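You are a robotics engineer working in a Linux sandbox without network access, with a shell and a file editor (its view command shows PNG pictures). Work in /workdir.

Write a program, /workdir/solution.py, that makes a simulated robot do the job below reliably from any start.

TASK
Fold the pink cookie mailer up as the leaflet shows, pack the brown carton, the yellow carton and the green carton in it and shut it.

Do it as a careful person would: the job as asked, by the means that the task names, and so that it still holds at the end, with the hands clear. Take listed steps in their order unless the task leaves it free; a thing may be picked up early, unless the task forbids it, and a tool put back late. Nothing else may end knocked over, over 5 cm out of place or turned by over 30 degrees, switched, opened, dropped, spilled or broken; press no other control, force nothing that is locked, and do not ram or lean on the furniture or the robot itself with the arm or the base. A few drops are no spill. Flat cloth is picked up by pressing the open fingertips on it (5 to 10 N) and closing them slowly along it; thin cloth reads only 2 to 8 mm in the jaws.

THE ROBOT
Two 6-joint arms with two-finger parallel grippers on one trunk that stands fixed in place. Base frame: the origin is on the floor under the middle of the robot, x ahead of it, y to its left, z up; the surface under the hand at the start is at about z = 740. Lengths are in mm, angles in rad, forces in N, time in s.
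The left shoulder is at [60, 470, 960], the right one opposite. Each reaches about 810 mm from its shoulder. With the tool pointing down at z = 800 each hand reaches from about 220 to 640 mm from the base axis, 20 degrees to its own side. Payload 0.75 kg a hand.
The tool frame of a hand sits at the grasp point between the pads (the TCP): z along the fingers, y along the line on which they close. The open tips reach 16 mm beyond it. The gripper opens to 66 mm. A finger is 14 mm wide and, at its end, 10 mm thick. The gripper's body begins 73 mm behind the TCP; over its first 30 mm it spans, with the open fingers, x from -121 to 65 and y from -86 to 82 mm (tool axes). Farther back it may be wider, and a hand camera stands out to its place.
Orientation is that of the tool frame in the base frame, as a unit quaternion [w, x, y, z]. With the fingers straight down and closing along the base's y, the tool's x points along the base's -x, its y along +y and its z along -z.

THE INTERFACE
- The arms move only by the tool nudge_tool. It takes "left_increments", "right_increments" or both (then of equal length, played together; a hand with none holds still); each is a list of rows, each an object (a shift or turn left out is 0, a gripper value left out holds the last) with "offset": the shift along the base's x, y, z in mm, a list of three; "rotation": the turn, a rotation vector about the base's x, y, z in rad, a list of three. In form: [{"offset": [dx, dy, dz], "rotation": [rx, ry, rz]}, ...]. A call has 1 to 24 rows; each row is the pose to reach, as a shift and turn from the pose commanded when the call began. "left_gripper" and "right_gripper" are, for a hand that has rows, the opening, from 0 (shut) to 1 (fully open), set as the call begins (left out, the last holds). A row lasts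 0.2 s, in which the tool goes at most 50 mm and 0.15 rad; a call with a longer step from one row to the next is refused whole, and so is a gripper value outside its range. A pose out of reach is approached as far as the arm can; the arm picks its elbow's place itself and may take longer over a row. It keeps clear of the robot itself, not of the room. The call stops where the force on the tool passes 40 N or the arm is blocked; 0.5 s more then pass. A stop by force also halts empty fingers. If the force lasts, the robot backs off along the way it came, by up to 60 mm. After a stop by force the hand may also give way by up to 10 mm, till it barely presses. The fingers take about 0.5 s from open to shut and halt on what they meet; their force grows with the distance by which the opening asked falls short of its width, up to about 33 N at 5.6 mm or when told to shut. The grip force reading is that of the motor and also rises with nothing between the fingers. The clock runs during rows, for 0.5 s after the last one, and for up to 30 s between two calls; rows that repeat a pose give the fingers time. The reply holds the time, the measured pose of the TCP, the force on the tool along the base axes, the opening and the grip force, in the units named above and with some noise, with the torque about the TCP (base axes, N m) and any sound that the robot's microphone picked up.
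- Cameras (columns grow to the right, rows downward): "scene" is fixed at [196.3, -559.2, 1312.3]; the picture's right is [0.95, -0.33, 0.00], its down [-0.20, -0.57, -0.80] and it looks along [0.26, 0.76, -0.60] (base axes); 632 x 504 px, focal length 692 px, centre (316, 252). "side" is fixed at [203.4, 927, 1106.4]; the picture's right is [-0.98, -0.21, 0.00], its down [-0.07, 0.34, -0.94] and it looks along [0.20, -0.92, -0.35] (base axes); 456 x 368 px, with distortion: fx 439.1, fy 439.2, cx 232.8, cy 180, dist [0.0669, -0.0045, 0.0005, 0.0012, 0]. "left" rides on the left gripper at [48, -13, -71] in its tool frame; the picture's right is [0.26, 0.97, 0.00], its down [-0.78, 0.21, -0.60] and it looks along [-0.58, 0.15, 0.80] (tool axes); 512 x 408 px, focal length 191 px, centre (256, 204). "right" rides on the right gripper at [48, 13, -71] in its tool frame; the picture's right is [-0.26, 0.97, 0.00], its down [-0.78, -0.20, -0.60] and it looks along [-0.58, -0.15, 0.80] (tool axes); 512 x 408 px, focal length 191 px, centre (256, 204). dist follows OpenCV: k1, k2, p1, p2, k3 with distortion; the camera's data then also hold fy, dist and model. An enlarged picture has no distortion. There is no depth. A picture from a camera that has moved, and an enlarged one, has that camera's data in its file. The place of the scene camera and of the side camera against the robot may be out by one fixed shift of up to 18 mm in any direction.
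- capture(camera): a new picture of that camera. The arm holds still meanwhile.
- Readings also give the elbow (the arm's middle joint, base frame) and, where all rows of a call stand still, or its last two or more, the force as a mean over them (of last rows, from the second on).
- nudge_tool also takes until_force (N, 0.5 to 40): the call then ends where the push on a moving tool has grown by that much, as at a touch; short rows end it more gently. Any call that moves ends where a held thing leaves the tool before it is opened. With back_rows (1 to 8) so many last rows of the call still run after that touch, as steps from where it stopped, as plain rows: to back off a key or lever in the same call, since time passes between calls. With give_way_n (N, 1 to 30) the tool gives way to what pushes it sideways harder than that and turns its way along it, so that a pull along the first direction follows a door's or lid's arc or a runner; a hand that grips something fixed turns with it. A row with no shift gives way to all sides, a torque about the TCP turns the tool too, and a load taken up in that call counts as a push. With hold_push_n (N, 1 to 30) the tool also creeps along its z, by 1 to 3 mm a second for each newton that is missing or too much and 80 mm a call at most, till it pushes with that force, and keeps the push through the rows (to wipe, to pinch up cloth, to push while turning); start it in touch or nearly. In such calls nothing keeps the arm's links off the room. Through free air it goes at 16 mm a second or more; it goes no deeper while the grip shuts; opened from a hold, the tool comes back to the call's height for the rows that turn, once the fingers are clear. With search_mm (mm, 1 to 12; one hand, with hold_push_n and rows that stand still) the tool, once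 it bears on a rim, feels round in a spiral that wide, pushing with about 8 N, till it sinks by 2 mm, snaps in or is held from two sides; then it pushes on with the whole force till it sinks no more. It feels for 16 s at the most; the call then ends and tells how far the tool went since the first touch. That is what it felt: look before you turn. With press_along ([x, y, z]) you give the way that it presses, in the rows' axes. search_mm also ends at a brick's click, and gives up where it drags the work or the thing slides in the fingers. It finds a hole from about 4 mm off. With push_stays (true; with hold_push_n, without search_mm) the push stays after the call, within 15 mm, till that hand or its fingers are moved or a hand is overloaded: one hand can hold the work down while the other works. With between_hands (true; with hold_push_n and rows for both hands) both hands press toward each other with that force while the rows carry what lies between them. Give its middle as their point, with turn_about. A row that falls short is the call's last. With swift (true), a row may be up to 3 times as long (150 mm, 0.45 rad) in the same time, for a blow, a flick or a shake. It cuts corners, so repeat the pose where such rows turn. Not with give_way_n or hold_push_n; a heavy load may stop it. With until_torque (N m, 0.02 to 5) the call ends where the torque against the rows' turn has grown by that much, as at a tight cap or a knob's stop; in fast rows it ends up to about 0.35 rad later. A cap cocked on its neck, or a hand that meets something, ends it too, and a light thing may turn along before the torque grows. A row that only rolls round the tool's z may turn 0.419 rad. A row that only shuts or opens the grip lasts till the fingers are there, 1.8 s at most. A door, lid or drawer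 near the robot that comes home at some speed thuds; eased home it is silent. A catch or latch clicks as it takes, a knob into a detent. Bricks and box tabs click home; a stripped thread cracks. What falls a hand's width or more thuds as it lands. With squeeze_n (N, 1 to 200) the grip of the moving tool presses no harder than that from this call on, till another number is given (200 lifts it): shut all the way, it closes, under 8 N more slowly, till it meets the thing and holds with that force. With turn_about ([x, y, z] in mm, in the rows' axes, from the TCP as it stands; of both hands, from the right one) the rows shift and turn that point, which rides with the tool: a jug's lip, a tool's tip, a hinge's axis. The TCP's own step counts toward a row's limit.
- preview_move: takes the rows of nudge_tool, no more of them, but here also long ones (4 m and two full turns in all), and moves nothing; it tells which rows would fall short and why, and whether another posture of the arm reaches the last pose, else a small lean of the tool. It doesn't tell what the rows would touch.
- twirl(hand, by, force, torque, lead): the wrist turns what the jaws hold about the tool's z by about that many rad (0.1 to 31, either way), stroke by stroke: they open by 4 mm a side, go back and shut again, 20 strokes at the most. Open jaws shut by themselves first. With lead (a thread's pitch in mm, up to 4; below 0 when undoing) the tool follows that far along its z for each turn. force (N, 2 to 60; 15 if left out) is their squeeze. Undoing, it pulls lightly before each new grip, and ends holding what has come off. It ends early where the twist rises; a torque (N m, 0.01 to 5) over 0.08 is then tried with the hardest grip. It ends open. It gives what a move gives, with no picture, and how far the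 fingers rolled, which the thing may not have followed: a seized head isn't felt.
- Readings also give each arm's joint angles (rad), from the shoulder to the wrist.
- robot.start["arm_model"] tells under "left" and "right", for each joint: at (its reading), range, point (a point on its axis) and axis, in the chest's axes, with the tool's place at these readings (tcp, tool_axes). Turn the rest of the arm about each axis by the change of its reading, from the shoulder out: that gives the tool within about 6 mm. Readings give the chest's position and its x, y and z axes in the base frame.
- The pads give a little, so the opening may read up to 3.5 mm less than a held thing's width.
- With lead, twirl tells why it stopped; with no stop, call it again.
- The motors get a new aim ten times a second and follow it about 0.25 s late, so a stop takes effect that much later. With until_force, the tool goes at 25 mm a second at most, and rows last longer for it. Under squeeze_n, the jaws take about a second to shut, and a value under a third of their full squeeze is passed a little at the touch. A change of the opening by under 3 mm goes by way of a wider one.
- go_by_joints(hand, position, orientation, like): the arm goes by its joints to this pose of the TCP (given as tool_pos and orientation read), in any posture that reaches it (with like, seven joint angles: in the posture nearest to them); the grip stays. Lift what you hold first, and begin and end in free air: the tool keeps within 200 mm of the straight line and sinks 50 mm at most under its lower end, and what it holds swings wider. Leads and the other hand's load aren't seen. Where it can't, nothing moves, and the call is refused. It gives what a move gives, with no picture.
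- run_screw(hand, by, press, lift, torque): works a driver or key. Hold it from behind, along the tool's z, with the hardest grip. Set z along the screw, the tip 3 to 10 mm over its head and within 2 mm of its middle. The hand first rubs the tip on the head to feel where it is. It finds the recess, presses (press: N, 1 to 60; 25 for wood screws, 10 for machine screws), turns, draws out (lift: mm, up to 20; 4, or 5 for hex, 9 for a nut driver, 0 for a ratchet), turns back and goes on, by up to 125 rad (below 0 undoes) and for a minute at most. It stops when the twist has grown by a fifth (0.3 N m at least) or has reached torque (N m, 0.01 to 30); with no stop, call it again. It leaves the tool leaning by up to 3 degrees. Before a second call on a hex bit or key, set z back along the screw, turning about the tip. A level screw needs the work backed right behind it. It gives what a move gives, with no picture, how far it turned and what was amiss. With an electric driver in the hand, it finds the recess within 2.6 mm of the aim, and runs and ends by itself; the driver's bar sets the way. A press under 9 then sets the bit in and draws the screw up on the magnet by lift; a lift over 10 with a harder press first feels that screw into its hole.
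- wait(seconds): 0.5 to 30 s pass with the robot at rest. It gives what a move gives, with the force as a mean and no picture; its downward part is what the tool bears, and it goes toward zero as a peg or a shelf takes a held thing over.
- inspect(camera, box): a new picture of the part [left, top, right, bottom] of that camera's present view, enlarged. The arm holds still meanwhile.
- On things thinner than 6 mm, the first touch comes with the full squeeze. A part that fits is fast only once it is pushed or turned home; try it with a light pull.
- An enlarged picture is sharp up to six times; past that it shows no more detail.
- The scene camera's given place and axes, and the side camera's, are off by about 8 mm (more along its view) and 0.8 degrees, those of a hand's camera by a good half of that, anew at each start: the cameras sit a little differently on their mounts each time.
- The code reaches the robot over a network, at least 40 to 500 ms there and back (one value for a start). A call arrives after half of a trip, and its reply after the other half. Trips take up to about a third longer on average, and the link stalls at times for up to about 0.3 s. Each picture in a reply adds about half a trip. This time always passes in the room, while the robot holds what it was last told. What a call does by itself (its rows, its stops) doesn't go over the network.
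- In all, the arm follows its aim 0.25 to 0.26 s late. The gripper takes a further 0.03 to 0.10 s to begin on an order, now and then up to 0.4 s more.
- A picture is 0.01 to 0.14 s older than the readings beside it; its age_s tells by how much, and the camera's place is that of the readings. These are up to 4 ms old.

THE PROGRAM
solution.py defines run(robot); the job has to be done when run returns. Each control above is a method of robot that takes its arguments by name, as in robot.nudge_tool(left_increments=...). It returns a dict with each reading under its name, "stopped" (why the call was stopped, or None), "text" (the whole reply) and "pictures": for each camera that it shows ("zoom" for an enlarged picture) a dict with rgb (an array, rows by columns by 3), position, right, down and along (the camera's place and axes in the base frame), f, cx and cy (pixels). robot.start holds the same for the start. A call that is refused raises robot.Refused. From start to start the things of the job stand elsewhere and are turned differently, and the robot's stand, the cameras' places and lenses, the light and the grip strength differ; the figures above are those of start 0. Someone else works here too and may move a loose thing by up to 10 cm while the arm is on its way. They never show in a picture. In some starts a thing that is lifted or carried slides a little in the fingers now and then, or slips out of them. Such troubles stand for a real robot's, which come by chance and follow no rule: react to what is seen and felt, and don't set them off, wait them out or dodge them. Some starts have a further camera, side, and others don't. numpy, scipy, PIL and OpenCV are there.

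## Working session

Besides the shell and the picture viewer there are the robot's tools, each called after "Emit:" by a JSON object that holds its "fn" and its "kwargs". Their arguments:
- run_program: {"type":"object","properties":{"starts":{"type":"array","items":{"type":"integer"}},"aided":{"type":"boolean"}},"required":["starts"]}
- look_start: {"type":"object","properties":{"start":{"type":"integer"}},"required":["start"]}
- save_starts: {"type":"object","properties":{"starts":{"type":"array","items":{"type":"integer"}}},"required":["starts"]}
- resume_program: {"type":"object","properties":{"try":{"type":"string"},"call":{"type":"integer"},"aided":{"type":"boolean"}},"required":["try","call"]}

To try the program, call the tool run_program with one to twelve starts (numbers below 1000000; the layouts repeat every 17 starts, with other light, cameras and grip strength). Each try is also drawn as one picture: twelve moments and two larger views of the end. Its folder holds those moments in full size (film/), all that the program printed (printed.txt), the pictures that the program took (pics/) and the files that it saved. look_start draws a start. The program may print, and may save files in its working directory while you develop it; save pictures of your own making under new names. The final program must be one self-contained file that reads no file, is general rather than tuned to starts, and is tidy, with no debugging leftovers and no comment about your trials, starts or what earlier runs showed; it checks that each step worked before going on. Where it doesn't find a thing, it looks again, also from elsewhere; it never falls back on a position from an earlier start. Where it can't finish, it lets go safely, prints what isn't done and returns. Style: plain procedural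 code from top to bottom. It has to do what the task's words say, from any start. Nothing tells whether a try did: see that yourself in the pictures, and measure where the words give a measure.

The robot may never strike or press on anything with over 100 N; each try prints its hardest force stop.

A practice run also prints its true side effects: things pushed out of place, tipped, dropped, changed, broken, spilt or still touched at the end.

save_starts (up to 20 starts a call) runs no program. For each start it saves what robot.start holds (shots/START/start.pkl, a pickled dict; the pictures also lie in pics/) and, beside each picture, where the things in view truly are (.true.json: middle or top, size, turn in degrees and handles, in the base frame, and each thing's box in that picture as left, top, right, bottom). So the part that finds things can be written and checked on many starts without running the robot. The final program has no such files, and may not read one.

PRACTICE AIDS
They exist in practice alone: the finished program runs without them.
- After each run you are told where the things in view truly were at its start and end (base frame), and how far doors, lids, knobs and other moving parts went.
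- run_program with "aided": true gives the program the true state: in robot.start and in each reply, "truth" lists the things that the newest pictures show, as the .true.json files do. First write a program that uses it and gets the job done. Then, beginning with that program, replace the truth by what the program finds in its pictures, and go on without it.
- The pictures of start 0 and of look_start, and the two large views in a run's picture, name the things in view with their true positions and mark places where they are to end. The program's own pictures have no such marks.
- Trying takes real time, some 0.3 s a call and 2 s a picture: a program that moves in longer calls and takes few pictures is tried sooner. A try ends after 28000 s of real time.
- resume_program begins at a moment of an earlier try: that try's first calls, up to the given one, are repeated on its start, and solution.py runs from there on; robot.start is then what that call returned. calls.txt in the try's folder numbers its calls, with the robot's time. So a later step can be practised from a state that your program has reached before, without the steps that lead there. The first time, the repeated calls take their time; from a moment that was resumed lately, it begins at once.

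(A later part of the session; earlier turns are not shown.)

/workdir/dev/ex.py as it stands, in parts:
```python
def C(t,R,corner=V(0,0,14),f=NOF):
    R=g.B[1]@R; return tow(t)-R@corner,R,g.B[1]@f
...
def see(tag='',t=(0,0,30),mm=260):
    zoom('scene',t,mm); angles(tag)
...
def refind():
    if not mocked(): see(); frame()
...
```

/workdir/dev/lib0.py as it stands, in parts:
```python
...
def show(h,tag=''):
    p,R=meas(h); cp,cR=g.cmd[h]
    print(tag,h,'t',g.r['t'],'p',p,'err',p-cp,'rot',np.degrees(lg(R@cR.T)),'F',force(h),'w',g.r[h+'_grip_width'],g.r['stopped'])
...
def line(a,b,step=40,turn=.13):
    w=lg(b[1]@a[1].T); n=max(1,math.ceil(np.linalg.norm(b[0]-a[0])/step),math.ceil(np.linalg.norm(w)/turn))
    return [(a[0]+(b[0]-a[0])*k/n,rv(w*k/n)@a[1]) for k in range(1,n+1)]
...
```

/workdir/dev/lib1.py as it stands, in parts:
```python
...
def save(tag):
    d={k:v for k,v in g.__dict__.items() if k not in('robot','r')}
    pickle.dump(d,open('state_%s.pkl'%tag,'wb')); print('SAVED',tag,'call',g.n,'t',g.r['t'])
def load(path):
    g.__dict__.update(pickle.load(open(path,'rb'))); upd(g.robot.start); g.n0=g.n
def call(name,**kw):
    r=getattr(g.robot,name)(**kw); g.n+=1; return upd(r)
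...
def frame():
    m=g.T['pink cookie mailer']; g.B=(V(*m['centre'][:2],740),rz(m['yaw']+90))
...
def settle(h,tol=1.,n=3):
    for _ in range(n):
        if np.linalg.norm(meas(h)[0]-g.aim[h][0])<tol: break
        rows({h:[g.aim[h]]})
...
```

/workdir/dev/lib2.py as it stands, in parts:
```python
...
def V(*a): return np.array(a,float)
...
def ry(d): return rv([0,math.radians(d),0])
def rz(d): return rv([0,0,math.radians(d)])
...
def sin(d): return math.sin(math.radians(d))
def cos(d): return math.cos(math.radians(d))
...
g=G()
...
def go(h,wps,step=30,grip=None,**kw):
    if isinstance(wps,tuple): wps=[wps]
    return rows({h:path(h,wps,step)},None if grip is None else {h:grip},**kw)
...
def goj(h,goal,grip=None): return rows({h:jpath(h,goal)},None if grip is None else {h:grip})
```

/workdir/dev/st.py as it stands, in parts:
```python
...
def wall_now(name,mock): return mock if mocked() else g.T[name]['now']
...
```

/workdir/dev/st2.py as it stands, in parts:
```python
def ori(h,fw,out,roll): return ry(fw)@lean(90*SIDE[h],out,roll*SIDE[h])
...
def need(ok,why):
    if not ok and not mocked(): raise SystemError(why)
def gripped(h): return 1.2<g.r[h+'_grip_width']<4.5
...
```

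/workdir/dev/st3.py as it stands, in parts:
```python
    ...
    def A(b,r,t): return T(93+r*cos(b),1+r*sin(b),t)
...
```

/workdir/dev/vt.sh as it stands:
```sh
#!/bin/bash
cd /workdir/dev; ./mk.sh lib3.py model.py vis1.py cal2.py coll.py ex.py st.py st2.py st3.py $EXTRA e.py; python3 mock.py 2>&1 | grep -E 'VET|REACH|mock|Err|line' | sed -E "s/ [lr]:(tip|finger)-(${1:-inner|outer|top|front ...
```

```bash
cd /workdir/dev; cat > st4.py <<'EOF'
def side_grip(h,out=0,fz=0):
    R=ori(h,-30,0,-180); return C(V(-22,SIDE[h]*89.7,38)-R[:,2]*out,R,f=-Z*fz)
def hold_side(h):
    g.what='hold'; goj(h,side_grip(h,70),grip=36); go(h,side_grip(h,30),step=15); settle(h); go(h,side_grip(h),step=8); go(h,[side_grip(h,0,5)],grip=0,free=False); show(h,'held')
def free_side(h):
    go(h,[side_grip(h)],grip=34,free=False); go(h,side_grip(h,80),step=15)
def lid_frame(w,l):
    """origin on the lid crease; x points to the lid's outer side, z along the lid"""
    return V(51.4+58*cos(w),0,1.35+58*sin(w)),ry(90-w-l)
def lid_now(): return wall_now('back wall',86),wall_now('lid',0)
def tuck(h,top=125,wait=5):
    s=SIDE[h]; g.what='tuck'; w,l=lid_now()
    def T(a,out=0):
        H,Q=lid_frame(w-a/25,l-a/12); A=Q@ry(-a); return C(H+Q@V(0,0,99.4)+A@V(0,s*(56+out),31),A@ori(h,0,85,-90))
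    p,R,_=T(0,70); goj(h,(p,R),grip=50); go(h,T(0),step=12); settle(h); go(h,[T(0)],grip=0,free=False); show(h,'pinched'); need(gripped(h),'tuck pinch')
    a0=0
    for a in (60,100,top):
        g.ang_path=lambda k:{'tuck':a0+(a-a0)*k,'lid':-(a0+(a-a0)*k)/12,'back':w-a/25}; go(h,[T(b) for b in np.linspace(a0,a,5)[1:]],step=10,free=False); see('tuck %d'%a,(30,0,110),170); show(h); a0=a
    call('wait',seconds=wait); g.ang.update(tuck=70,lid=0,back=w)
    go(h,[T(b) for b in np.linspace(top,top*.58,5)[1:]],step=12,free=False); go(h,[T(top*.58)],grip=30,free=False); go(h,T(top*.58,70),step=14); see('tuck free',(30,0,110),170)
def wing(h,width=15,wait=5):
    s=SIDE[h]; g.what='wing'; H,Q=lid_frame(*lid_now()); name='wing'+h[0].upper(); near=((30,40*s,100),150)
    def T(n,v,yaw=0,w=66):
        """the front finger's pad at n ahead of the lid"""
        R=Q@rz(-s*yaw)@ori(h,0,72,-90); return C(H+Q@V(-n,s*v,40),R,V(0,-np.sign(R[0,1])*w/2,14))
    goj(h,T(-32,190,25),grip=66); go(h,T(-28,118,25),step=15); see('behind',*near)
    for b,w in ((25,(5,116,25)),(50,(22,108,18)),(75,(31,94,8)),(105,(31,76,0)),(130,(22,58,0))):
        g.ang[name]=b; go(h,T(*w),step=7,free=False); see(str(w),*near)
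    g.ang[name]=150
    go(h,line(T(22,58),T(width,56,0,width+1.5),n=3),grip=width+1.5,step=50,free=False); see('squeezed',*near); show(h); call('wait',seconds=wait)
    go(h,line(T(width,56,0,width+1.5),T(33,60),n=3),grip=66,step=50,free=False); g.ang[name]=88
    go(h,[T(33,90),T(30,170)],step=12,free=False); see('wing free',*near)
EOF
cat > e.py <<'EOF'
def main(robot):
    load(robot,'/workdir/runs/087_start12/state_sideR.pkl'); g.leaf=600; see('start'); frame(); need(g.T['right wall top']['now']>75,'replay'); g.ang.update(back=86,fearL=90,fearR=90,bearL=90,bearR=90,topL=90,topR=90,innerL=90,innerR=90)
    hold_side('right'); refind(); save('held'); tuck('left'); refind(); save('tuck'); wing('left'); save('wingL')
EOF
export EXTRA=st4.py; sed -i 's/\$EXTRA/st4.py $EXTRA/' vt.sh; EXTRA= ./vt.sh
```

```text
   VET 299 hold r:d405-stand -6@2/3
   VET 300 hold r:d405-stand -8@1/4
   VET 301 hold r:d405-stand -5@0/1
   VET 305 tuck l:tip-tuck -1@0/1 l:finger-tuck -1@0/1
   VET 306 tuck l:tip-tuck -6@3/12 l:finger-tuck -7@1/12
   REACH 306 tuck left 9 12 [0.48, 0.62, 1.85, 1.86, 1.25, -3.07]
   VET 308 tuck l:tip-tuck -4@0/8 l:finger-tuck -4@0/8 l:finger-wingL 2@7/8
   REACH 308 tuck left 0 8 [0.48, 0.63, 1.86, 1.89, 1.26, -3.33]
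   VET 310 tuck l:tip-tuck -1@0/4 l:finger-tuck -1@0/4 l:finger-wingL -5@3/4
   REACH 310 tuck left 0 4 [0.48, 0.72, 1.85, 1.96, 1.32, -4.04]
   VET 313 tuck l:tip-lid -6@1/8 l:finger-lid -7@1/8 l:tip-tuck -6@2/8 l:finger-tuck -7@6/8 l:finger-wingL -13@1/8
   REACH 313 tuck left 0 8 [0.48, 0.75, 1.82, 1.96, 1.34, -4.24]
   VET 314 tuck l:finger-wingL -3@0/1
   REACH 314 tuck left 0 1 [0.49, 0.64, 1.87, 1.91, 1.27, -3.46]
   VET 315 tuck l:finger-wingL -1@0/5
   REACH 315 tuck left 0 5 [0.45, 0.63, 1.89, 1.89, 1.29, -3.47]
   VET 317 wing l:tip-wingL -0@3/13 l:wrist-leaflet -10@12/13
   REACH 317 wing left 0 13 [0.31, 0.63, 1.91, 1.73, 1.4, -3.37]
   VET 318 wing l:wrist-leaflet -8@0/5
   VET 320 wing l:wrist-leaflet 3@0/5 l:tip-wingL 1@4/5
   VET 322 wing l:tip-wingL -1@2/3
   VET 324 wing l:tip-wingL -1@1/2
   VET 326 wing l:tip-wingL -1@1/2
   VET 328 wing l:tip-wingL -4@2/3 l:finger-wingL 1@2/3
   VET 330 wing l:tip-lid 0@2/3 l:finger-lid 0@2/3 l:tip-wingL -4@1/3 l:finger-wingL -3@0/3
   VET 334 wing l:tip-wingL -5@1/10 l:finger-wingL -4@0/10
mock time 56 s, calls 336
```

```bash
cd /workdir; ls; ls dev; ls runs | tail -5; wc -l dev/*.py; cat dev/st4.py; cat dev/e.py
```

```text
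__pycache__
dev
pics
runs
shots
solution.py
start0
v
an.py
an10.py
an11.py
an12.py
an13.py
an14.py
an2.py
an3.py
an4.py
an5.py
an6.py
an7.py
an8.py
an9.py
cal.pkl
cal2.py
chk.py
coll.py
e.py
ex.py
fit0.py
geo.py
lib0.py
lib1.py
lib2.py
lib3.py
m2.py
mk.sh
mock.py
model.py
o1.py
o2.py
opt.py
outl.py
sh.sh
sheet.py
st.py
st2.py
st3.py
st4.py
top.py
top2.py
util.py
vis1.py
vt.sh
083_start12
084_start12
085_start12
086_start12
087_start12
    18 dev/an.py
    12 dev/an10.py
     7 dev/an11.py
     9 dev/an12.py
    11 dev/an13.py
    12 dev/an14.py
    14 dev/an2.py
    27 dev/an3.py
    13 dev/an4.py
    32 dev/an5.py
    23 dev/an6.py
    24 dev/an7.py
    14 dev/an8.py
    19 dev/an9.py
    70 dev/cal2.py
     8 dev/chk.py
    66 dev/coll.py
     3 dev/e.py
   113 dev/ex.py
    37 dev/fit0.py
    15 dev/geo.py
    80 dev/lib0.py
   147 dev/lib1.py
   173 dev/lib2.py
   190 dev/lib3.py
    13 dev/m2.py
    21 dev/mock.py
    48 dev/model.py
     8 dev/o1.py
     4 dev/o2.py
    55 dev/opt.py
    17 dev/outl.py
    14 dev/sheet.py
    65 dev/st.py
    73 dev/st2.py
    40 dev/st3.py
    32 dev/st4.py
    13 dev/top.py
    19 dev/top2.py
    21 dev/util.py
    64 dev/vis1.py
  1644 total
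def side_grip(h,out=0,fz=0):
    R=ori(h,-30,0,-180); return C(V(-22,SIDE[h]*89.7,38)-R[:,2]*out,R,f=-Z*fz)
def hold_side(h):
    g.what='hold'; goj(h,side_grip(h,70),grip=36); go(h,side_grip(h,30),step=15); settle(h); go(h,side_grip(h),step=8); go(h,[side_grip(h,0,5)],grip=0,free=False); show(h,'held')
def free_side(h):
    go(h,[side_grip(h)],grip=34,free=False); go(h,side_grip(h,80),step=15)
def lid_frame(w,l):
    """origin on the lid crease; x points to the lid's outer side, z along the lid"""
    return V(51.4+58*cos(w),0,1.35+58*sin(w)),ry(90-w-l)
def lid_now(): return wall_now('back wall',86),wall_now('lid',0)
def tuck(h,top=125,wait=5):
    s=SIDE[h]; g.what='tuck'; w,l=lid_now()
    def T(a,out=0):
        H,Q=lid_frame(w-a/25,l-a/12); A=Q@ry(-a); return C(H+Q@V(0,0,99.4)+A@V(0,s*(56+out),31),A@ori(h,0,85,-90))
    p,R,_=T(0,70); goj(h,(p,R),grip=50); go(h,T(0),step=12); settle(h); go(h,[T(0)],grip=0,free=False); show(h,'pinched'); need(gripped(h),'tuck pinch')
    a0=0
    for a in (60,100,top):
        g.ang_path=lambda k:{'tuck':a0+(a-a0)*k,'lid':-(a0+(a-a0)*k)/12,'back':w-a/25}; go(h,[T(b) for b in np.linspace(a0,a,5)[1:]],step=10,free=False); see('tuck %d'%a,(30,0,110),170); show(h); a0=a
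    call('wait',seconds=wait); g.ang.update(tuck=70,lid=0,back=w)
    go(h,[T(b) for b in np.linspace(top,top*.58,5)[1:]],step=12,free=False); go(h,[T(top*.58)],grip=30,free=False); go(h,T(top*.58,70),step=14); see('tuck free',(30,0,110),170)
def wing(h,width=15,wait=5):
    s=SIDE[h]; g.what='wing'; H,Q=lid_frame(*lid_now()); name='wing'+h[0].upper(); near=((30,40*s,100),150)
    def T(n,v,yaw=0,w=66):
        """the front finger's pad at n ahead of the lid"""
        R=Q@rz(-s*yaw)@ori(h,0,72,-90); return C(H+Q@V(-n,s*v,40),R,V(0,-np.sign(R[0,1])*w/2,14))
    goj(h,T(-32,190,25),grip=66); go(h,T(-28,118,25),step=15); see('behind',*near)
    for b,w in ((25,(5,116,25)),(50,(22,108,18)),(75,(31,94,8)),(105,(31,76,0)),(130,(22,58,0))):
        g.ang[name]=b; go(h,T(*w),step=7,free=False); see(str(w),*near)
    g.ang[name]=150
    go(h,line(T(22,58),T(width,56,0,width+1.5),n=3),grip=width+1.5,step=50,free=False); see('squeezed',*near); show(h); call('wait',seconds=wait)
    go(h,line(T(width,56,0,width+1.5),T(33,60),n=3),grip=66,step=50,free=False); g.ang[name]=88
    go(h,[T(33,90),T(30,170)],step=12,free=False); see('wing free',*near)
def main(robot):
    load(robot,'/workdir/runs/087_start12/state_sideR.pkl'); g.leaf=600; see('start'); frame(); need(g.T['right wall top']['now']>75,'replay'); g.ang.update(back=86,fearL=90,fearR=90,bearL=90,bearR=90,topL=90,topR=90,innerL=90,innerR=90)
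    hold_side('right'); refind(); save('held'); tuck('left'); refind(); save('tuck'); wing('left'); save('wingL')
```

```bash
cd /workdir/dev; cat lib3.py; cat ex.py; cat model.py
```

```text
import math, pickle, time
import cv2
import numpy as np
from scipy.optimize import least_squares
from scipy.spatial.transform import Rotation as Rot
np.set_printoptions(precision=1, suppress=True, linewidth=200)
DOWN=np.diag([-1.,1.,-1.]); H2=('left','right'); SIDE={'left':1,'right':-1}; OTHER={'left':'right','right':'left'}
def V(*a): return np.array(a,float)
def rv(v):
    x,y,z=v; a=math.sqrt(x*x+y*y+z*z)+1e-12; K=np.array([[0,-z,y],[z,0,-x],[-y,x,0]])/a
    return np.eye(3)+math.sin(a)*K+(1-math.cos(a))*K@K
def rx(d): return rv([math.radians(d),0,0])
def ry(d): return rv([0,math.radians(d),0])
def rz(d): return rv([0,0,math.radians(d)])
def q2R(q): return Rot.from_quat([q[1],q[2],q[3],q[0]]).as_matrix()
def lg(R): return Rot.from_matrix(R).as_rotvec()
def norm(v): return float(np.linalg.norm(v))
def sin(d): return math.sin(math.radians(d))
def cos(d): return math.cos(math.radians(d))
class G: pass
g=G()
JI=[0,1,3,4,5,6]
FR=V(3.2,8.3,7.3,3.5,4.3,3)*1e-3; SAG=V(0,3.1,2.6,14,9,0)*1e-3
def fk(h,q,jac=False):
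    at,axes,points,tcp,T=g.arm[h]
    R=np.eye(3); t=V(0,0,960); ax=[];pt=[]
    for a,w,o in zip(q-at,axes,points):
        ax.append(R@w); pt.append(R@o+t); Q=rv(w*a); t=t+R@(o-Q@o); R=R@Q
    p=R@tcp+t
    if jac=='weight':
        R=R@T; c=np.array([(pt[1]+pt[2])/2,(pt[2]+pt[3])/2,(pt[3]+pt[4])/2,pt[5],p+R@V(-12,0,-115)]); m=V(.8,.35,.4,.12,.55)*9.81e-3
        return np.array([0]+[(ax[j][0]*(c[j-1:,1]-pt[j][1])-ax[j][1]*(c[j-1:,0]-pt[j][0]))@m[j-1:] for j in range(1,6)])
    if jac: return p,R@T,np.vstack([np.cross(ax,p-np.array(pt)).T,np.array(ax).T])
    return p,R@T
def ik(h,p,R,q):
    q=np.array(q,float)
    for _ in range(40):
        a,T,J=fk(h,q,True); e=np.r_[p-a,200*lg(R@T.T)]; J[3:]*=200
        if norm(e)<.02: break
        d=np.linalg.solve(J.T@J+np.eye(6)*10,J.T@e); q+=d*min(1,.4/np.abs(d).max())
    return q
def tfk(h,q,k=None):
    k=g.k[h] if k is None else k; p,R=fk(h,q+k[:6]); return p+k[12:15],R
def tik(h,p,R,q): k=g.k[h]; return ik(h,p-k[12:15],R,q+k[:6])-k[:6]
def read(h): return np.array(g.r[h+'_tool_pos'],float),q2R(g.r[h+'_orientation'])
def jq(h): return np.array(g.r[h+'_joint angles'])[JI]
def meas(h): return tfk(h,jq(h))
def force(h): return np.array(g.r[h+'_contact_force'])
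def cam_axes(c): return np.array([c['right'],c['down'],c['along']])
def init(robot):
    g.robot=robot; g.T={}; g.n=0
    upd(robot.start); g.arm={}; g.range={}; g.mount={}
    g.cams={k:{a:b for a,b in v.items() if a!='rgb'}|{'shape':v['rgb'].shape} for k,v in robot.start['pictures'].items()}
    for h in H2:
        m=robot.start['arm_model'][h]; ax=np.array(m['axis'])[JI]; U,_,W=np.linalg.svd(np.array(m['tool_axes']).T)
        g.arm[h]=(np.array(m['at'])[JI],ax/np.linalg.norm(ax,axis=1)[:,None],np.array(m['point'])[JI],np.array(m['tcp']),U@W)
        g.range[h]=np.array(m['range'])[JI]; p,R=read(h); c=g.cams[h]; g.mount[h]=(R.T@(c['position']-p),cam_axes(c)@R)
    g.k={h:np.zeros(15) for h in H2}
    g.cmd={h:read(h) for h in H2}; g.aim=dict(g.cmd); g.q={h:jq(h) for h in H2}
    g.log=[]; g.off={h:V(0,0,1) for h in H2}; g.f={h:NOF for h in H2}; g.bend={h:np.zeros(6) for h in H2}; g.s={h:np.zeros(6) for h in H2}; g.w={h:66. for h in H2}
def save(tag):
    d={k:v for k,v in g.__dict__.items() if k not in('robot','r','ang_path')}
    pickle.dump(d,open('state_%s.pkl'%tag,'wb')); print('SAVED',tag,'call',g.n,'t',g.r['t'])
def load(robot,path):
    g.robot=robot; g.off={h:V(0,0,1) for h in H2}; g.f={h:NOF for h in H2}; g.bend={h:np.zeros(6) for h in H2}; g.__dict__.update(pickle.load(open(path,'rb'))); g.log=[]; upd(robot.start)
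def call(name,**kw):
    r=getattr(g.robot,name)(**kw); g.n+=1; return upd(r)
def upd(r):
    if 'left_tool_pos' in r: g.r=r
    for x in r.get('truth') or []: g.T[x['name'].replace('pink cookie mailer ','')]=x|{'n':g.n}
    return r
def tip(h,side=0):
    p,R=meas(h); return p+R@V(0,side*g.r[h+'_grip_width']/2,14)
def tob(P): return (P-g.B[0])@g.B[1]
def tow(P): return np.asarray(P,float)@g.B[1].T+g.B[0]
def show(h,tag='',side=0):
    p,R=meas(h); cp,cR=g.aim[h]
    print(g.n,tag,h[0],'tip',tob(tip(h,side)),'err',g.B[1].T@(p-cp),'F',g.B[1].T@force(h),'w',g.r[h+'_grip_width'],g.r[h+'_grasp_force'],(g.r['stopped'] or '')[:90])
def short(k): return ''.join(w[0] for w in k.split()) if k!='lid' else k
def angles(tag=''):
    m=g.T['pink cookie mailer']
    print(g.n,tag,'ANG',' '.join('%s=%.0f%s'%(short(k),v['now'],'' if v['n']>=g.n-1 else '?') for k,v in sorted(g.T.items()) if 'now' in v and abs(v['now'])>2.5),m['centre'],m['yaw']+90,m['tilt'])
def frame():
    m=g.T['pink cookie mailer']; d=getattr(g,'dB',(V(0,0,0),0)); g.B=(V(*m['centre'][:2],740)+d[0],rz(m['yaw']+90+d[1]))
def slack(h,q):
    """how far the command lies ahead of the joints: by weight, and either way by friction"""
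    tau=fk(h,q,'weight'); return SAG*tau,FR+V(0,1.6e-3*abs(tau[1]),0,0,0,0)
def sync(h,goal):
    q=solve(h,*goal); p,R=fk(h,q+slack(h,q)[0]); x,y,z,w=Rot.from_matrix(R).as_quat()
    call('go_by_joints',hand=h,position=p.tolist(),orientation=[w,x,y,z],like=np.insert(q,2,0).tolist())
    g.cmd[h]=(p,R); g.aim[h]=goal; g.q[h]=jq(h); g.s[h]=np.clip((q-jq(h))/slack(h,q)[1],-1,1)
GIVE=V(8,3.5,3.5,8,6.5,15)*1e-6
NOF=np.zeros(3)
def full(w): return w if len(w)==3 else (*w,NOF)
def rows(ps,grip=None,free=True,again=False,**kw):
    """ps: hand -> list of (true place, axes, force to exert)."""
    n=max(len(v) for v in ps.values()); C={}; speed={}; moved={}
    for h,v in ps.items():
        C[h]=[]; q=g.q[h]; s=g.s[h]; run=np.zeros(6); v=[full(w) for w in v]; bent=q+g.bend[h]
        for p,R,f in v+[v[-1]]*(n-len(v)):
            q=tik(h,p+g.off[h],R,q); J=fk(h,q,True)[2]; g.bend[h]=GIVE*(J.T@np.r_[f,np.cross(R[:,2]*14,f)])
            dq=q+g.bend[h]-bent; bent=bent+dq; s=np.clip(s+dq/.0015,-1,1); a,d=slack(h,q)
            C[h].append(fk(h,bent+a+d*s)); run=np.where(run*dq>=0,run+dq,dq)
        g.q[h]=q; g.s[h]=s; g.aim[h]=v[-1][:2]; g.f[h]=v[-1][2]; speed[h]=np.abs(dq).max(); moved[h]=abs(run)>.002
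    D={h:[] for h in C}
    for i in range(n):
        a={h:(C[h][i-1] if i else g.cmd[h],C[h][i]) for h in C}; m=max(len(line(*a[h],48,.145)) for h in C)
        for h in C: D[h]+=line(*a[h],n=m)
    C=D
    for i in range(0,len(C[h]),24):
        a={}
        for h,v in C.items():
            v=v[i:i+24]; p0,R0=g.cmd[h]
            a[h+'_increments']=[{'offset':(p-p0).tolist(),'rotation':lg(R@R0.T).tolist()} for p,R,_ in v]
            if grip and h in grip: a[h+'_gripper']=grip[h]/66; g.w[h]=grip[h]
            g.cmd[h]=v[-1][:2]
        r=call('nudge_tool',**a,**kw)
        x=extra(r)
        if x: print('   >',x[:300])
        if r['stopped'] and 'left the tool' in r['stopped'] and not again:
            for h in H2: g.cmd[h]=read(h)
            return rows({h:[v[-1]]*2 for h,v in ps.items()}|{h:[(*g.aim[h],g.f[h])] for h in H2 if h not in ps},grip,False,True,**kw)
        if r['stopped']:
            for h in H2: g.cmd[h]=read(h); g.aim[h]=meas(h); g.q[h]=jq(h); g.s[h]=np.zeros(6); g.bend[h]=np.zeros(6); g.f[h]=NOF
            if 'until_force' not in kw and not getattr(g,'tolerate',0): raise SystemError(r['stopped'])
            return r
    for h in ps:
        fr=(free is True or bool(free and h in free)) and not g.f[h].any()
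        g.log.append((g.n,h,fr,g.q[h],jq(h),g.s[h],speed[h],moved[h],g.off[h].copy(),np.r_[force(h),g.r[h+'_wrist_torque']]))
        if fr and speed[h]<.02 and moved[h][:3].any(): g.off[h]=np.clip(g.off[h]+.5*np.clip(g.aim[h][0]-meas(h)[0],-4,4),-12,12)
    return r
def line(a,b,step=30,turn=.11,n=None):
    a,b=full(a),full(b); w=lg(b[1]@a[1].T); n=n or max(1,math.ceil((norm(b[0]-a[0])+norm(b[2]-a[2])*.7)/step),math.ceil(norm(w)/turn))
    return [(a[0]+(b[0]-a[0])*k/n,rv(w*k/n)@a[1],a[2]+(b[2]-a[2])*k/n) for k in range(1,n+1)]
def path(h,wps,step=30):
    out=[];a=(*g.aim[h],g.f[h])
    for b in wps: out+=line(a,b,step); a=b
    return out
def P(h,t,R,side=0,w=None):
    """TCP pose that puts a fingertip at t (box frame), R in the box frame"""
    R=g.B[1]@R; w=g.w[h] if w is None else w
    return tow(t)-R@V(0,side*w/2,14),R
def go(h,wps,step=30,grip=None,**kw):
    if isinstance(wps,tuple): wps=[wps]
    return rows({h:path(h,wps,step)},None if grip is None else {h:grip},**kw)
def go2(l,r,step=30,grip=None,**kw):
    if isinstance(l,tuple): l=[l]
    if isinstance(r,tuple): r=[r]
    return rows({'left':path('left',l,step),'right':path('right',r,step)},grip,**kw)
def settle(h,tol=1.,n=3):
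    for _ in range(n):
        if norm(meas(h)[0]-g.aim[h][0])<tol: break
        g.off[h]=g.off[h]+.7*(g.aim[h][0]-meas(h)[0]); rows({h:[g.aim[h]]},free=False)
def proj(c,P):
    d=np.asarray(P,float)-c['position']; z=d@c['along']
    return np.stack([c['cx']+c['f']*(d@c['right'])/z,c['cy']+c['f']*(d@c['down'])/z],-1)
def zoom(cam,t,mm=100):
    X=tow(t); c=g.cams[cam]
    if cam in H2: c=hand_cam(cam,jq(cam),c,g.k[cam])
    q=proj(c,X); s=mm*c['f']/((X-c['position'])@c['along']); H,W=c['shape'][:2]
    b=[max(0,q[0]-s),max(0,q[1]-s*.8),min(W,q[0]+s),min(H,q[1]+s*.8)]
    return call('inspect',camera=cam,box=[int(x) for x in b])
def look(tag='',t=(0,0,30),mm=200,cam='scene'):
    zoom(cam,t,mm); angles(tag)
def cap(cam): return call('capture',camera=cam)
def run(robot):
    try: main(robot); pickle.dump((g.arm,g.log),open('log.pkl','wb'))
    except SystemError as e:
        print('ABORT',e); [show(h) for h in H2]; look('abort')
def extra(r): return ' | '.join(l for l in r['text'].split('\n') if l and not l.startswith(('t:','left_','right_','chest','left joints','right joints','stops so')))
def resync(h):
    q=jq(h); g.q[h]=q; g.aim[h]=meas(h); a,f=slack(h,q); g.cmd[h]=fk(h,q+a+f*g.s[h])
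def hand_cam(h,q,c,k):
    """the hand camera's true place for joint readings q under the corrections k"""
    p,R=tfk(h,q,k); m,A=g.mount[h]; A=A@rv(k[9:12]).T@R.T
    return dict(c,position=p+R@(m+k[6:9]),right=A[0],down=A[1],along=A[2])
def solve(h,p,R,f=None):
    """joint readings for a true pose, wrist unflipped, inside the ranges; None if there are none"""
    rg=g.range[h]; d=p-V(60,SIDE[h]*470,0); a=math.atan2(d[1],d[0])
    for q in (g.q[h],tik(h,p,DOWN,g.q[h]*V(1,1,1,0,0,0)+V(0,0,0,0,1.3,g.q[h][0]))):
        q=tik(h,p,R,q)
        if q[4]<0: q=tik(h,p,R,q*V(1,1,1,1,-1,1)+V(0,0,0,math.pi,0,math.pi))
        q=(q+math.pi)%(2*math.pi)-math.pi
        if norm(tfk(h,q)[0]-p)<.2 and (q>rg[:,0]+.08).all() and (q<rg[:,1]-.08).all() and q[2]>.25 and q[4]>0: return q
def jpath(h,goal,q0=None):
    q0=g.q[h] if q0 is None else q0; q=solve(h,*goal)
    if q is None: raise SystemError('out of reach %s %s'%(h,goal[0]))
    n=max(1,math.ceil(np.abs((q-q0)*V(1.6,1.6,1.3,1,1,1)).max()/.12))
    return [tfk(h,q0+(q-q0)*k/n) for k in range(1,n+1)]
def goj(h,goal,grip=None): return rows({h:jpath(h,goal)},None if grip is None else {h:grip})
def C(t,R,corner=V(0,0,14),f=NOF):
    R=g.B[1]@R; return tow(t)-R@corner,R,g.B[1]@f
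def low(R):
    """the lowest corner of the shut fingertips"""
    return V(-7*np.sign(R[2,0])*(abs(R[2,0])>.03),-9.7*np.sign(R[2,1])*(abs(R[2,1])>.03),14)
def at(h,c): p,R=meas(h); return tob(p+R@c)
def hold(h,t,R,press=15):
    c=low(R); t=V(*t[:2],3.3)
    goj(h,C(t+V(0,0,40),R,c),grip=0); go(h,C(t+V(0,0,8),R,c),step=6); go(h,[C(t,R,c),C(t,R,c,V(0,0,-press))],step=3,free=False); show(h,'hold')
def see(tag='',t=(0,0,30),mm=260):
    zoom('scene',t,mm); angles(tag)
def catch(h,e,d,R,c,push=8,w=0,z=1):
    """bring corner c against the edge at e (outward normal d)"""
    Z=V(0,0,1); e=V(*e[:2],z)
    goj(h,C(e+d*10+Z*40,R,c),grip=w); go(h,C(e+d*9+Z*8,R,c),step=6); go(h,C(e+d*7+Z*3,R,c),step=2)
    go(h,[C(e+d*6,R,c,-Z*1.5),C(e,R,c,-Z*1.5),C(e-d*1.5,R,c,-Z*3-d*push)],step=2,free=False); show(h,'push')
    return at(h,c)*V(1,1,0)+Z*z
Z=V(0,0,1)
def lean(az,tilt,roll=0): return rv(V(-sin(az),cos(az),0)*math.radians(tilt))@rz(roll)@DOWN
def yaw_of(R): return math.degrees(math.atan2(R[1,0],R[0,0]))
def mocked(): return getattr(g,'mock',0)
def refind():
    if not mocked(): see(); frame()
def drag(h,spot,x,y,yaw,press=8):
    R=lean(0,0,0); t=V(*spot,3.5); g.what='drag'
    goj(h,C(t+Z*40,R),grip=66); go(h,C(t+Z*8,R),step=6); go(h,[C(t,R),C(t,R,f=-Z*press)],step=3,free=False); show(h,'press')
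    (p0,R0),a0=g.B,yaw_of(g.B[1]); p1=V(x,y,p0[2]); W=[]
    for k in np.linspace(0,1,6)[1:]: g.B=(p0+(p1-p0)*k,rz(a0+(yaw-a0)*k)); W.append(C(t,R,f=-Z*press))
    go(h,W,step=8,free=False); show(h,'dragged'); go(h,[C(t,R),C(t+Z*8,R)],step=4,free=False); go(h,C(t+Z*70,R))
def held(h,W,step=3,press=25,k=.8):
    """h follows W while the other hand holds the blank down and takes the push"""
    o=OTHER[h]; A=path(h,W,step); p,R=g.aim[o]
    return rows({h:A,o:[(p,R,-w[2]*V(k,k,0)-Z*press) for w in A]},free=False)
def ring(H,axis,e,Rf,c,ff,a0,a1):
    W=[]
    for b in np.linspace(a0,a1,max(2,int(abs(a1-a0)/5)+1))[1:]:
        Q=rv(axis*math.radians(b)); W.append(C(H+Q@((e(b) if callable(e) else e)-H),Rf(b),c(b) if callable(c) else c,Q@ff(b)))
    return W
def scoop(h,H,d,L,R,top,push=9,lift=4.5,press=22,tries=3):
    """lift the flat panel's edge at H+d*L by the friction of the pad; returns the angle reached"""
    c=V(low(R)[0],33*np.sign(R[:,1]@d),14); e=(H+d*L)*V(1,1,0)+Z; axis=np.cross(d,Z); H=H*V(1,1,0)+Z*1.2
    for k in range(tries):
        (go if k else goj)(h,C(e+d*9+Z*35,R,c),grip=66); go(h,C(e+d*8+Z*7,R,c),step=7); go(h,C(e+d*7+Z*3,R,c),step=2); settle(h)
        go(h,[C(e+d*7,R,c),C(e+d*7,R,c,-Z*5)],step=2,free=False); a=at(h,c); print('down',a,g.B[1].T@force(h))
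        held(h,[C(e,R,c,-Z*5-d*3),C(e-d*1.5,R,c,-Z*4-d*push)],3,press); a=at(h,c); print('push',a,g.B[1].T@force(h))
        if (a-e)@d<-7: held(h,[C(a+Z*20,R,c)],8,press); continue
        held(h,ring(H,axis,lambda b:e-d*1.5,lambda b:R,c,lambda b:-d*push+Z*min(lift,b*lift/12),0,top),4,press)
        r=at(h,c)-H; ang=math.degrees(math.atan2(r[2],r@d)); print('lifted',ang,math.hypot(r[2],r@d),g.B[1].T@force(h))
        if math.hypot(r[2],r@d)>L-8: return ang,c
        held(h,[C(at(h,c)+Z*10,R,c)],8,press)
    raise SystemError('no scoop')
def fine(*names): return ' '.join('%s=%.1f%s'%(short(k),g.T[k]['now'],'' if g.T[k]['n']>=g.n-1 else '?') for k in names)
def arc_state(h,c,H,d):
    r=at(h,c)-H; return math.degrees(math.atan2(r[2],r@d)),math.hypot(r[2],r@d)
def both(W,step=8,**kw): return rows({h:path(h,W[h],step) for h in H2},**kw)
def goj2(goal,grip=None): return rows({h:jpath(h,goal[h]) for h in H2},grip)
def unhold(h,up=60):
    p,R=g.aim[h]; go(h,[(p,R),(p+Z*10,R)],step=4,free=False); go(h,(p+Z*up,R))
def drag2(x,y,yaw,press=13):
    g.what='drag'; T={h:V(25,SIDE[h]*175,3.3) for h in H2}; p0,a0=g.B[0],yaw_of(g.B[1]); p1=V(x,y,p0[2])
    R={h:lean(SIDE[h]*90,15,-SIDE[h]*90) for h in H2}; c={h:low(R[h]) for h in H2}
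    def all_(dz,f=NOF): return {h:C(T[h]+Z*dz,R[h],c[h],f) for h in H2}
    goj2(all_(60),{h:0 for h in H2}); both({h:[w] for h,w in all_(8).items()},12)
    A=all_(0); B=all_(0,-Z*press); both({h:[A[h],B[h]] for h in H2},3,free=False)
    g.B=(p1,rz(yaw)); E=all_(0); d={h:(E[h][0]-A[h][0]) for h in H2}; f={h:d[h]/max(norm(d[h]),10)*.4*press-Z*press for h in H2}; W={h:[] for h in H2}
    for k in np.linspace(0,1,6):
        g.B=(p0+(p1-p0)*k,rz(a0+(yaw-a0)*k))
        for h,w in all_(0).items(): W[h].append((*w[:2],f[h]))
    both(W,9,free=False); both({h:[all_(0,-Z*press)[h],all_(0)[h],all_(10)[h]] for h in H2},5,free=False); both({h:[w] for h,w in all_(70).items()},30)
def lid_up(top=90,push=7):
    h='left'; d=V(.94,.345,0); e=V(194.8,101.7,1.); H=V(51.4,0,1.2); axis=V(0,-1,0); g.what='lid'
    Rf=lambda b:rz(21)@ry(3)@lean(90,np.interp(b,[25,60],[15,25]),-90); R=Rf(0); c=V(low(R)[0],33*np.sign(R[:,1]@d),14)
    goj(h,C(e+d*9+Z*35,R,c),grip=66); go(h,C(e+d*8+Z*7,R,c),step=7); go(h,C(e+d*7+Z*3,R,c),step=2); settle(h)
    go(h,[C(e+d*7,R,c),C(e+d*7,R,c,-Z*5)],step=2,free=False); print('down',at(h,c),g.B[1].T@force(h))
    held(h,[C(e,R,c,-Z*6-d*3),C(e-d*1.5,R,c,-Z*6-d*push)],3,22); print('push',at(h,c),g.B[1].T@force(h))
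    held(h,[C(e-d*1.5,R,c,-Z*22-d*push)],3,22); print('press',at(h,c),g.B[1].T@force(h)); see('',(120,40,60),170)
    a0=0
    for a in (3,10,18,25,45,60,75,top):
        held(h,ring(H,axis,lambda b:e-d*np.interp(b,[55,80],[1.5,12]),Rf,c,lambda b:-d*np.interp(b,[10,30,55,80],[push,4,3,0])+Z*min(2,b/3),a0,a),5,22); a0=a
        see('',(120,40,60),170); w,l,k=(g.T.get(n,{'now':0})['now'] for n in ('back wall','lid','left lid wing'))
        print(a,at(h,c),'at %.1f r %.1f'%arc_state(h,c,H,V(1,0,0)),g.B[1].T@force(h),'edge z %.1f'%(58*sin(w)+85.4*sin(w+l)+19.5*sin(k)*cos(w+l)))
        if g.T['back wall']['now']<a*.3-1 and not mocked(): return
    held(h,ring(H,axis,lambda b:e-d*12,Rf,c,lambda b:NOF,top,25),12,22); see('',(120,40,60),170)
def wall_pose(h,wall,v=-40,s=27,tilt=12):
    """h's fingertips on the front wall, s above its crease"""
    Q=ry(wall-90); return C(V(-51.4,0,1.2)+Q@V(0,v,s),Q@lean(90*SIDE[h],tilt,90*SIDE[h]))
def tilted(f,theta,v):
    """f() with the box frame rolled about its line at v"""
    B=g.B; Q=rx(theta); g.B=(tow(V(0,v,0)-Q@V(0,v,0)),B[1]@Q); w=f(); g.B=B; return w
def pinch_front(h,wall=80):
    g.what='pinch'; v=62*SIDE[h]; p,R,_=wall_pose(h,wall,v)
    goj(h,(p-R[:,2]*70,R),grip=50); go(h,(p,R),step=12); settle(h); go(h,[(p,R)],grip=0,free=False); show(h,'pinched')
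def side_wall(h):
    s=SIDE[h]; o=OTHER[h]; v=-62*s; g.what='side'; wall=73
    def T(vv,z,tilt,w=0): return C(V(12,s*vv,z),lean(90*s,tilt,-s*(180-2*tilt)),V(0,0,14))
    goj(h,T(265,90,45),grip=0)
    go(o,[tilted(lambda:wall_pose(o,80,v),s*k,-s*213) for k in (0,4,8,12)],step=10,free=False)
    go(h,[T(240,45,45),T(196,42,45)],step=15)
    rows({h:line(T(196,42,45),T(175,35,45),n=8),o:[tilted(lambda:wall_pose(o,wall+k*.6,v),s*k,-s*213) for k in np.linspace(12,0,9)[1:]]},free=False); see('down')
    for w in ((150,35,45),(130,38,45),(115,44,35),(104,48,22)): go(h,T(*w),step=8,free=False); see(str(w))
    go(o,wall_pose(o,90,v),step=6,free=False); see('upright'); save('under')
    go(h,[T(106,70,10),T(108,92,0)],step=8,free=False); see('up')
    go(h,[T(126,92,0)],grip=52,free=False); see('open'); save('open')
    for b in (20,45,70,90):
        go(h,T(26+90-42*sin(b),60+np.interp(b,[0,90],[32,42])*cos(b),0),step=8,free=False); see('roll %d'%b,(0,60*s,40),130)
    for z in (45,30,18):
        go(h,T(74,z,0),step=8,free=False); see('down %d'%z,(0,60*s,40),130); show(h)
    save('rolled')
    for w,c in ((36,80),(22,85),(12,89),(0,90)):
        go(h,T(c,18,0),grip=w,step=3,free=False); see('shut %d'%w,(0,60*s,40),130); show(h)
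    go(h,[T(90,18,0)],grip=30,free=False); go(h,T(90,90,0)); see('free',(0,60*s,40),130); save('side')
def recover():
    for h in H2: g.cmd[h]=read(h); g.aim[h]=meas(h); g.q[h]=jq(h); g.s[h]=np.zeros(6); g.bend[h]=np.zeros(6); g.f[h]=NOF
import cv2
T_CARD=2.7
def mirror(pts): return pts+[(u,-v) for u,v in pts[::-1]]
def build_panels():
    """name -> (parent, point on the crease, crease axis, outline) in the flat blank's frame"""
    ear=[(54.3,90),(54.3,133.3),(58.2,137.2),(90.9,137.2),(105.3,111.7),(106.8,90)]
    P={'base':(None,None,None,mirror([(-51.4,93.2),(51.4,93.2)])),
       'front':('base',(-51.4,0),(0,1),mirror([(-51.4,90),(-108.8,90),(-108.8,10.5),(-101,7.5),(-98,0)])),
       'back':('base',(51.4,0),(0,-1),mirror([(51.4,90),(109.4,90)])),
       'lid':('back',(109.4,0),(0,-1),mirror([(109.4,82.6),(201.3,82.6),(201.4,84),(208.8,84)])),
       'tuck':('lid',(208.8,0),(0,-1),mirror([(208.8,78.4),(237,78.4),(244.8,77.2),(253.8,71.2),(257.7,65.2),(259.6,56.8)]))}
    for n,s in (('L',1),('R',-1)):
        f=lambda pts,k=1:[(k*u,s*v) for u,v in pts]
        P['fear'+n]=('front',(0,s*90),(s,0),f(ear,-1))
        P['bear'+n]=('back',(0,s*90),(s,0),f(ear))
        P['wing'+n]=('lid',(0,s*82.2),(s,0),f([(111.6,82.6),(113.7,93.7),(119.7,104.2),(130.2,114.7),(141.6,123.7),(153.3,131.2),(183.9,131.2),(201.3,84),(201.3,82.6)]))
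        P['outer'+n]=('base',(0,s*93.2),(s,0),f([(-51.4,93.2),(-52.5,99.7),(-52.5,151.6),(52.5,151.6),(52.5,99.7),(51.4,93.2)]))
        P['top'+n]=('outer'+n,(0,s*151.4),(s,0),f([(-48.3,151.6),(-48,158.3),(48,158.3),(48.3,151.6)]))
        P['inner'+n]=('top'+n,(0,s*158.3),(s,0),f([(-48,158.3),(-45,213.3),(-9,213.3),(-7.5,216.3),(7.5,216.3),(9,213.3),(45,213.3),(48,158.3)]))
    return P
PANELS=build_panels()
def panel_frames(ang):
    F={'base':(np.eye(3),np.zeros(3))}
    for n,(par,pt,ax,_) in PANELS.items():
        if par:
            R0,t0=F[par]; o=V(*pt,T_CARD/2); Q=rv(V(*ax,0)*math.radians(ang.get(n,0)))
            F[n]=(R0@Q,t0+R0@(o-Q@o))
    return F
def rim_points(step=5):
    """points on the cut edges of the flat blank: (panel, point, outward normal)"""
    out=[]; polys={n:np.array(p[3],np.float32) for n,p in PANELS.items()}
    for n,poly in polys.items():
        for a,b in zip(poly,np.roll(poly,-1,0)):
            L=np.linalg.norm(b-a)
            if L<5: continue
            nr=V(b[1]-a[1],a[0]-b[0])/L
            if cv2.pointPolygonTest(poly,tuple(map(float,(a+b)/2+nr*.3)),False)>0: nr=-nr
            k=max(1,int(L/step))
            for i in range(k):
                p=a+(b-a)*(i+.5)/k
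                if all(cv2.pointPolygonTest(o,tuple(map(float,p+nr*1.)),False)<0 for o in polys.values()):
                    slit=any(cv2.pointPolygonTest(o,tuple(map(float,p+nr*5.)),False)>0 for o in polys.values())
                    out.append((n,V(*p,T_CARD),V(*nr,0),slit))
    return out
RIM=rim_points()
def magenta(rgb):
    f=rgb.astype(np.float32); return f[...,0]+f[...,2]-2*f[...,1]
def sample(im,q): return cv2.remap(im,(q[...,0]-.5).astype(np.float32),(q[...,1]-.5).astype(np.float32),cv2.INTER_LINEAR,borderMode=cv2.BORDER_REPLICATE)
```

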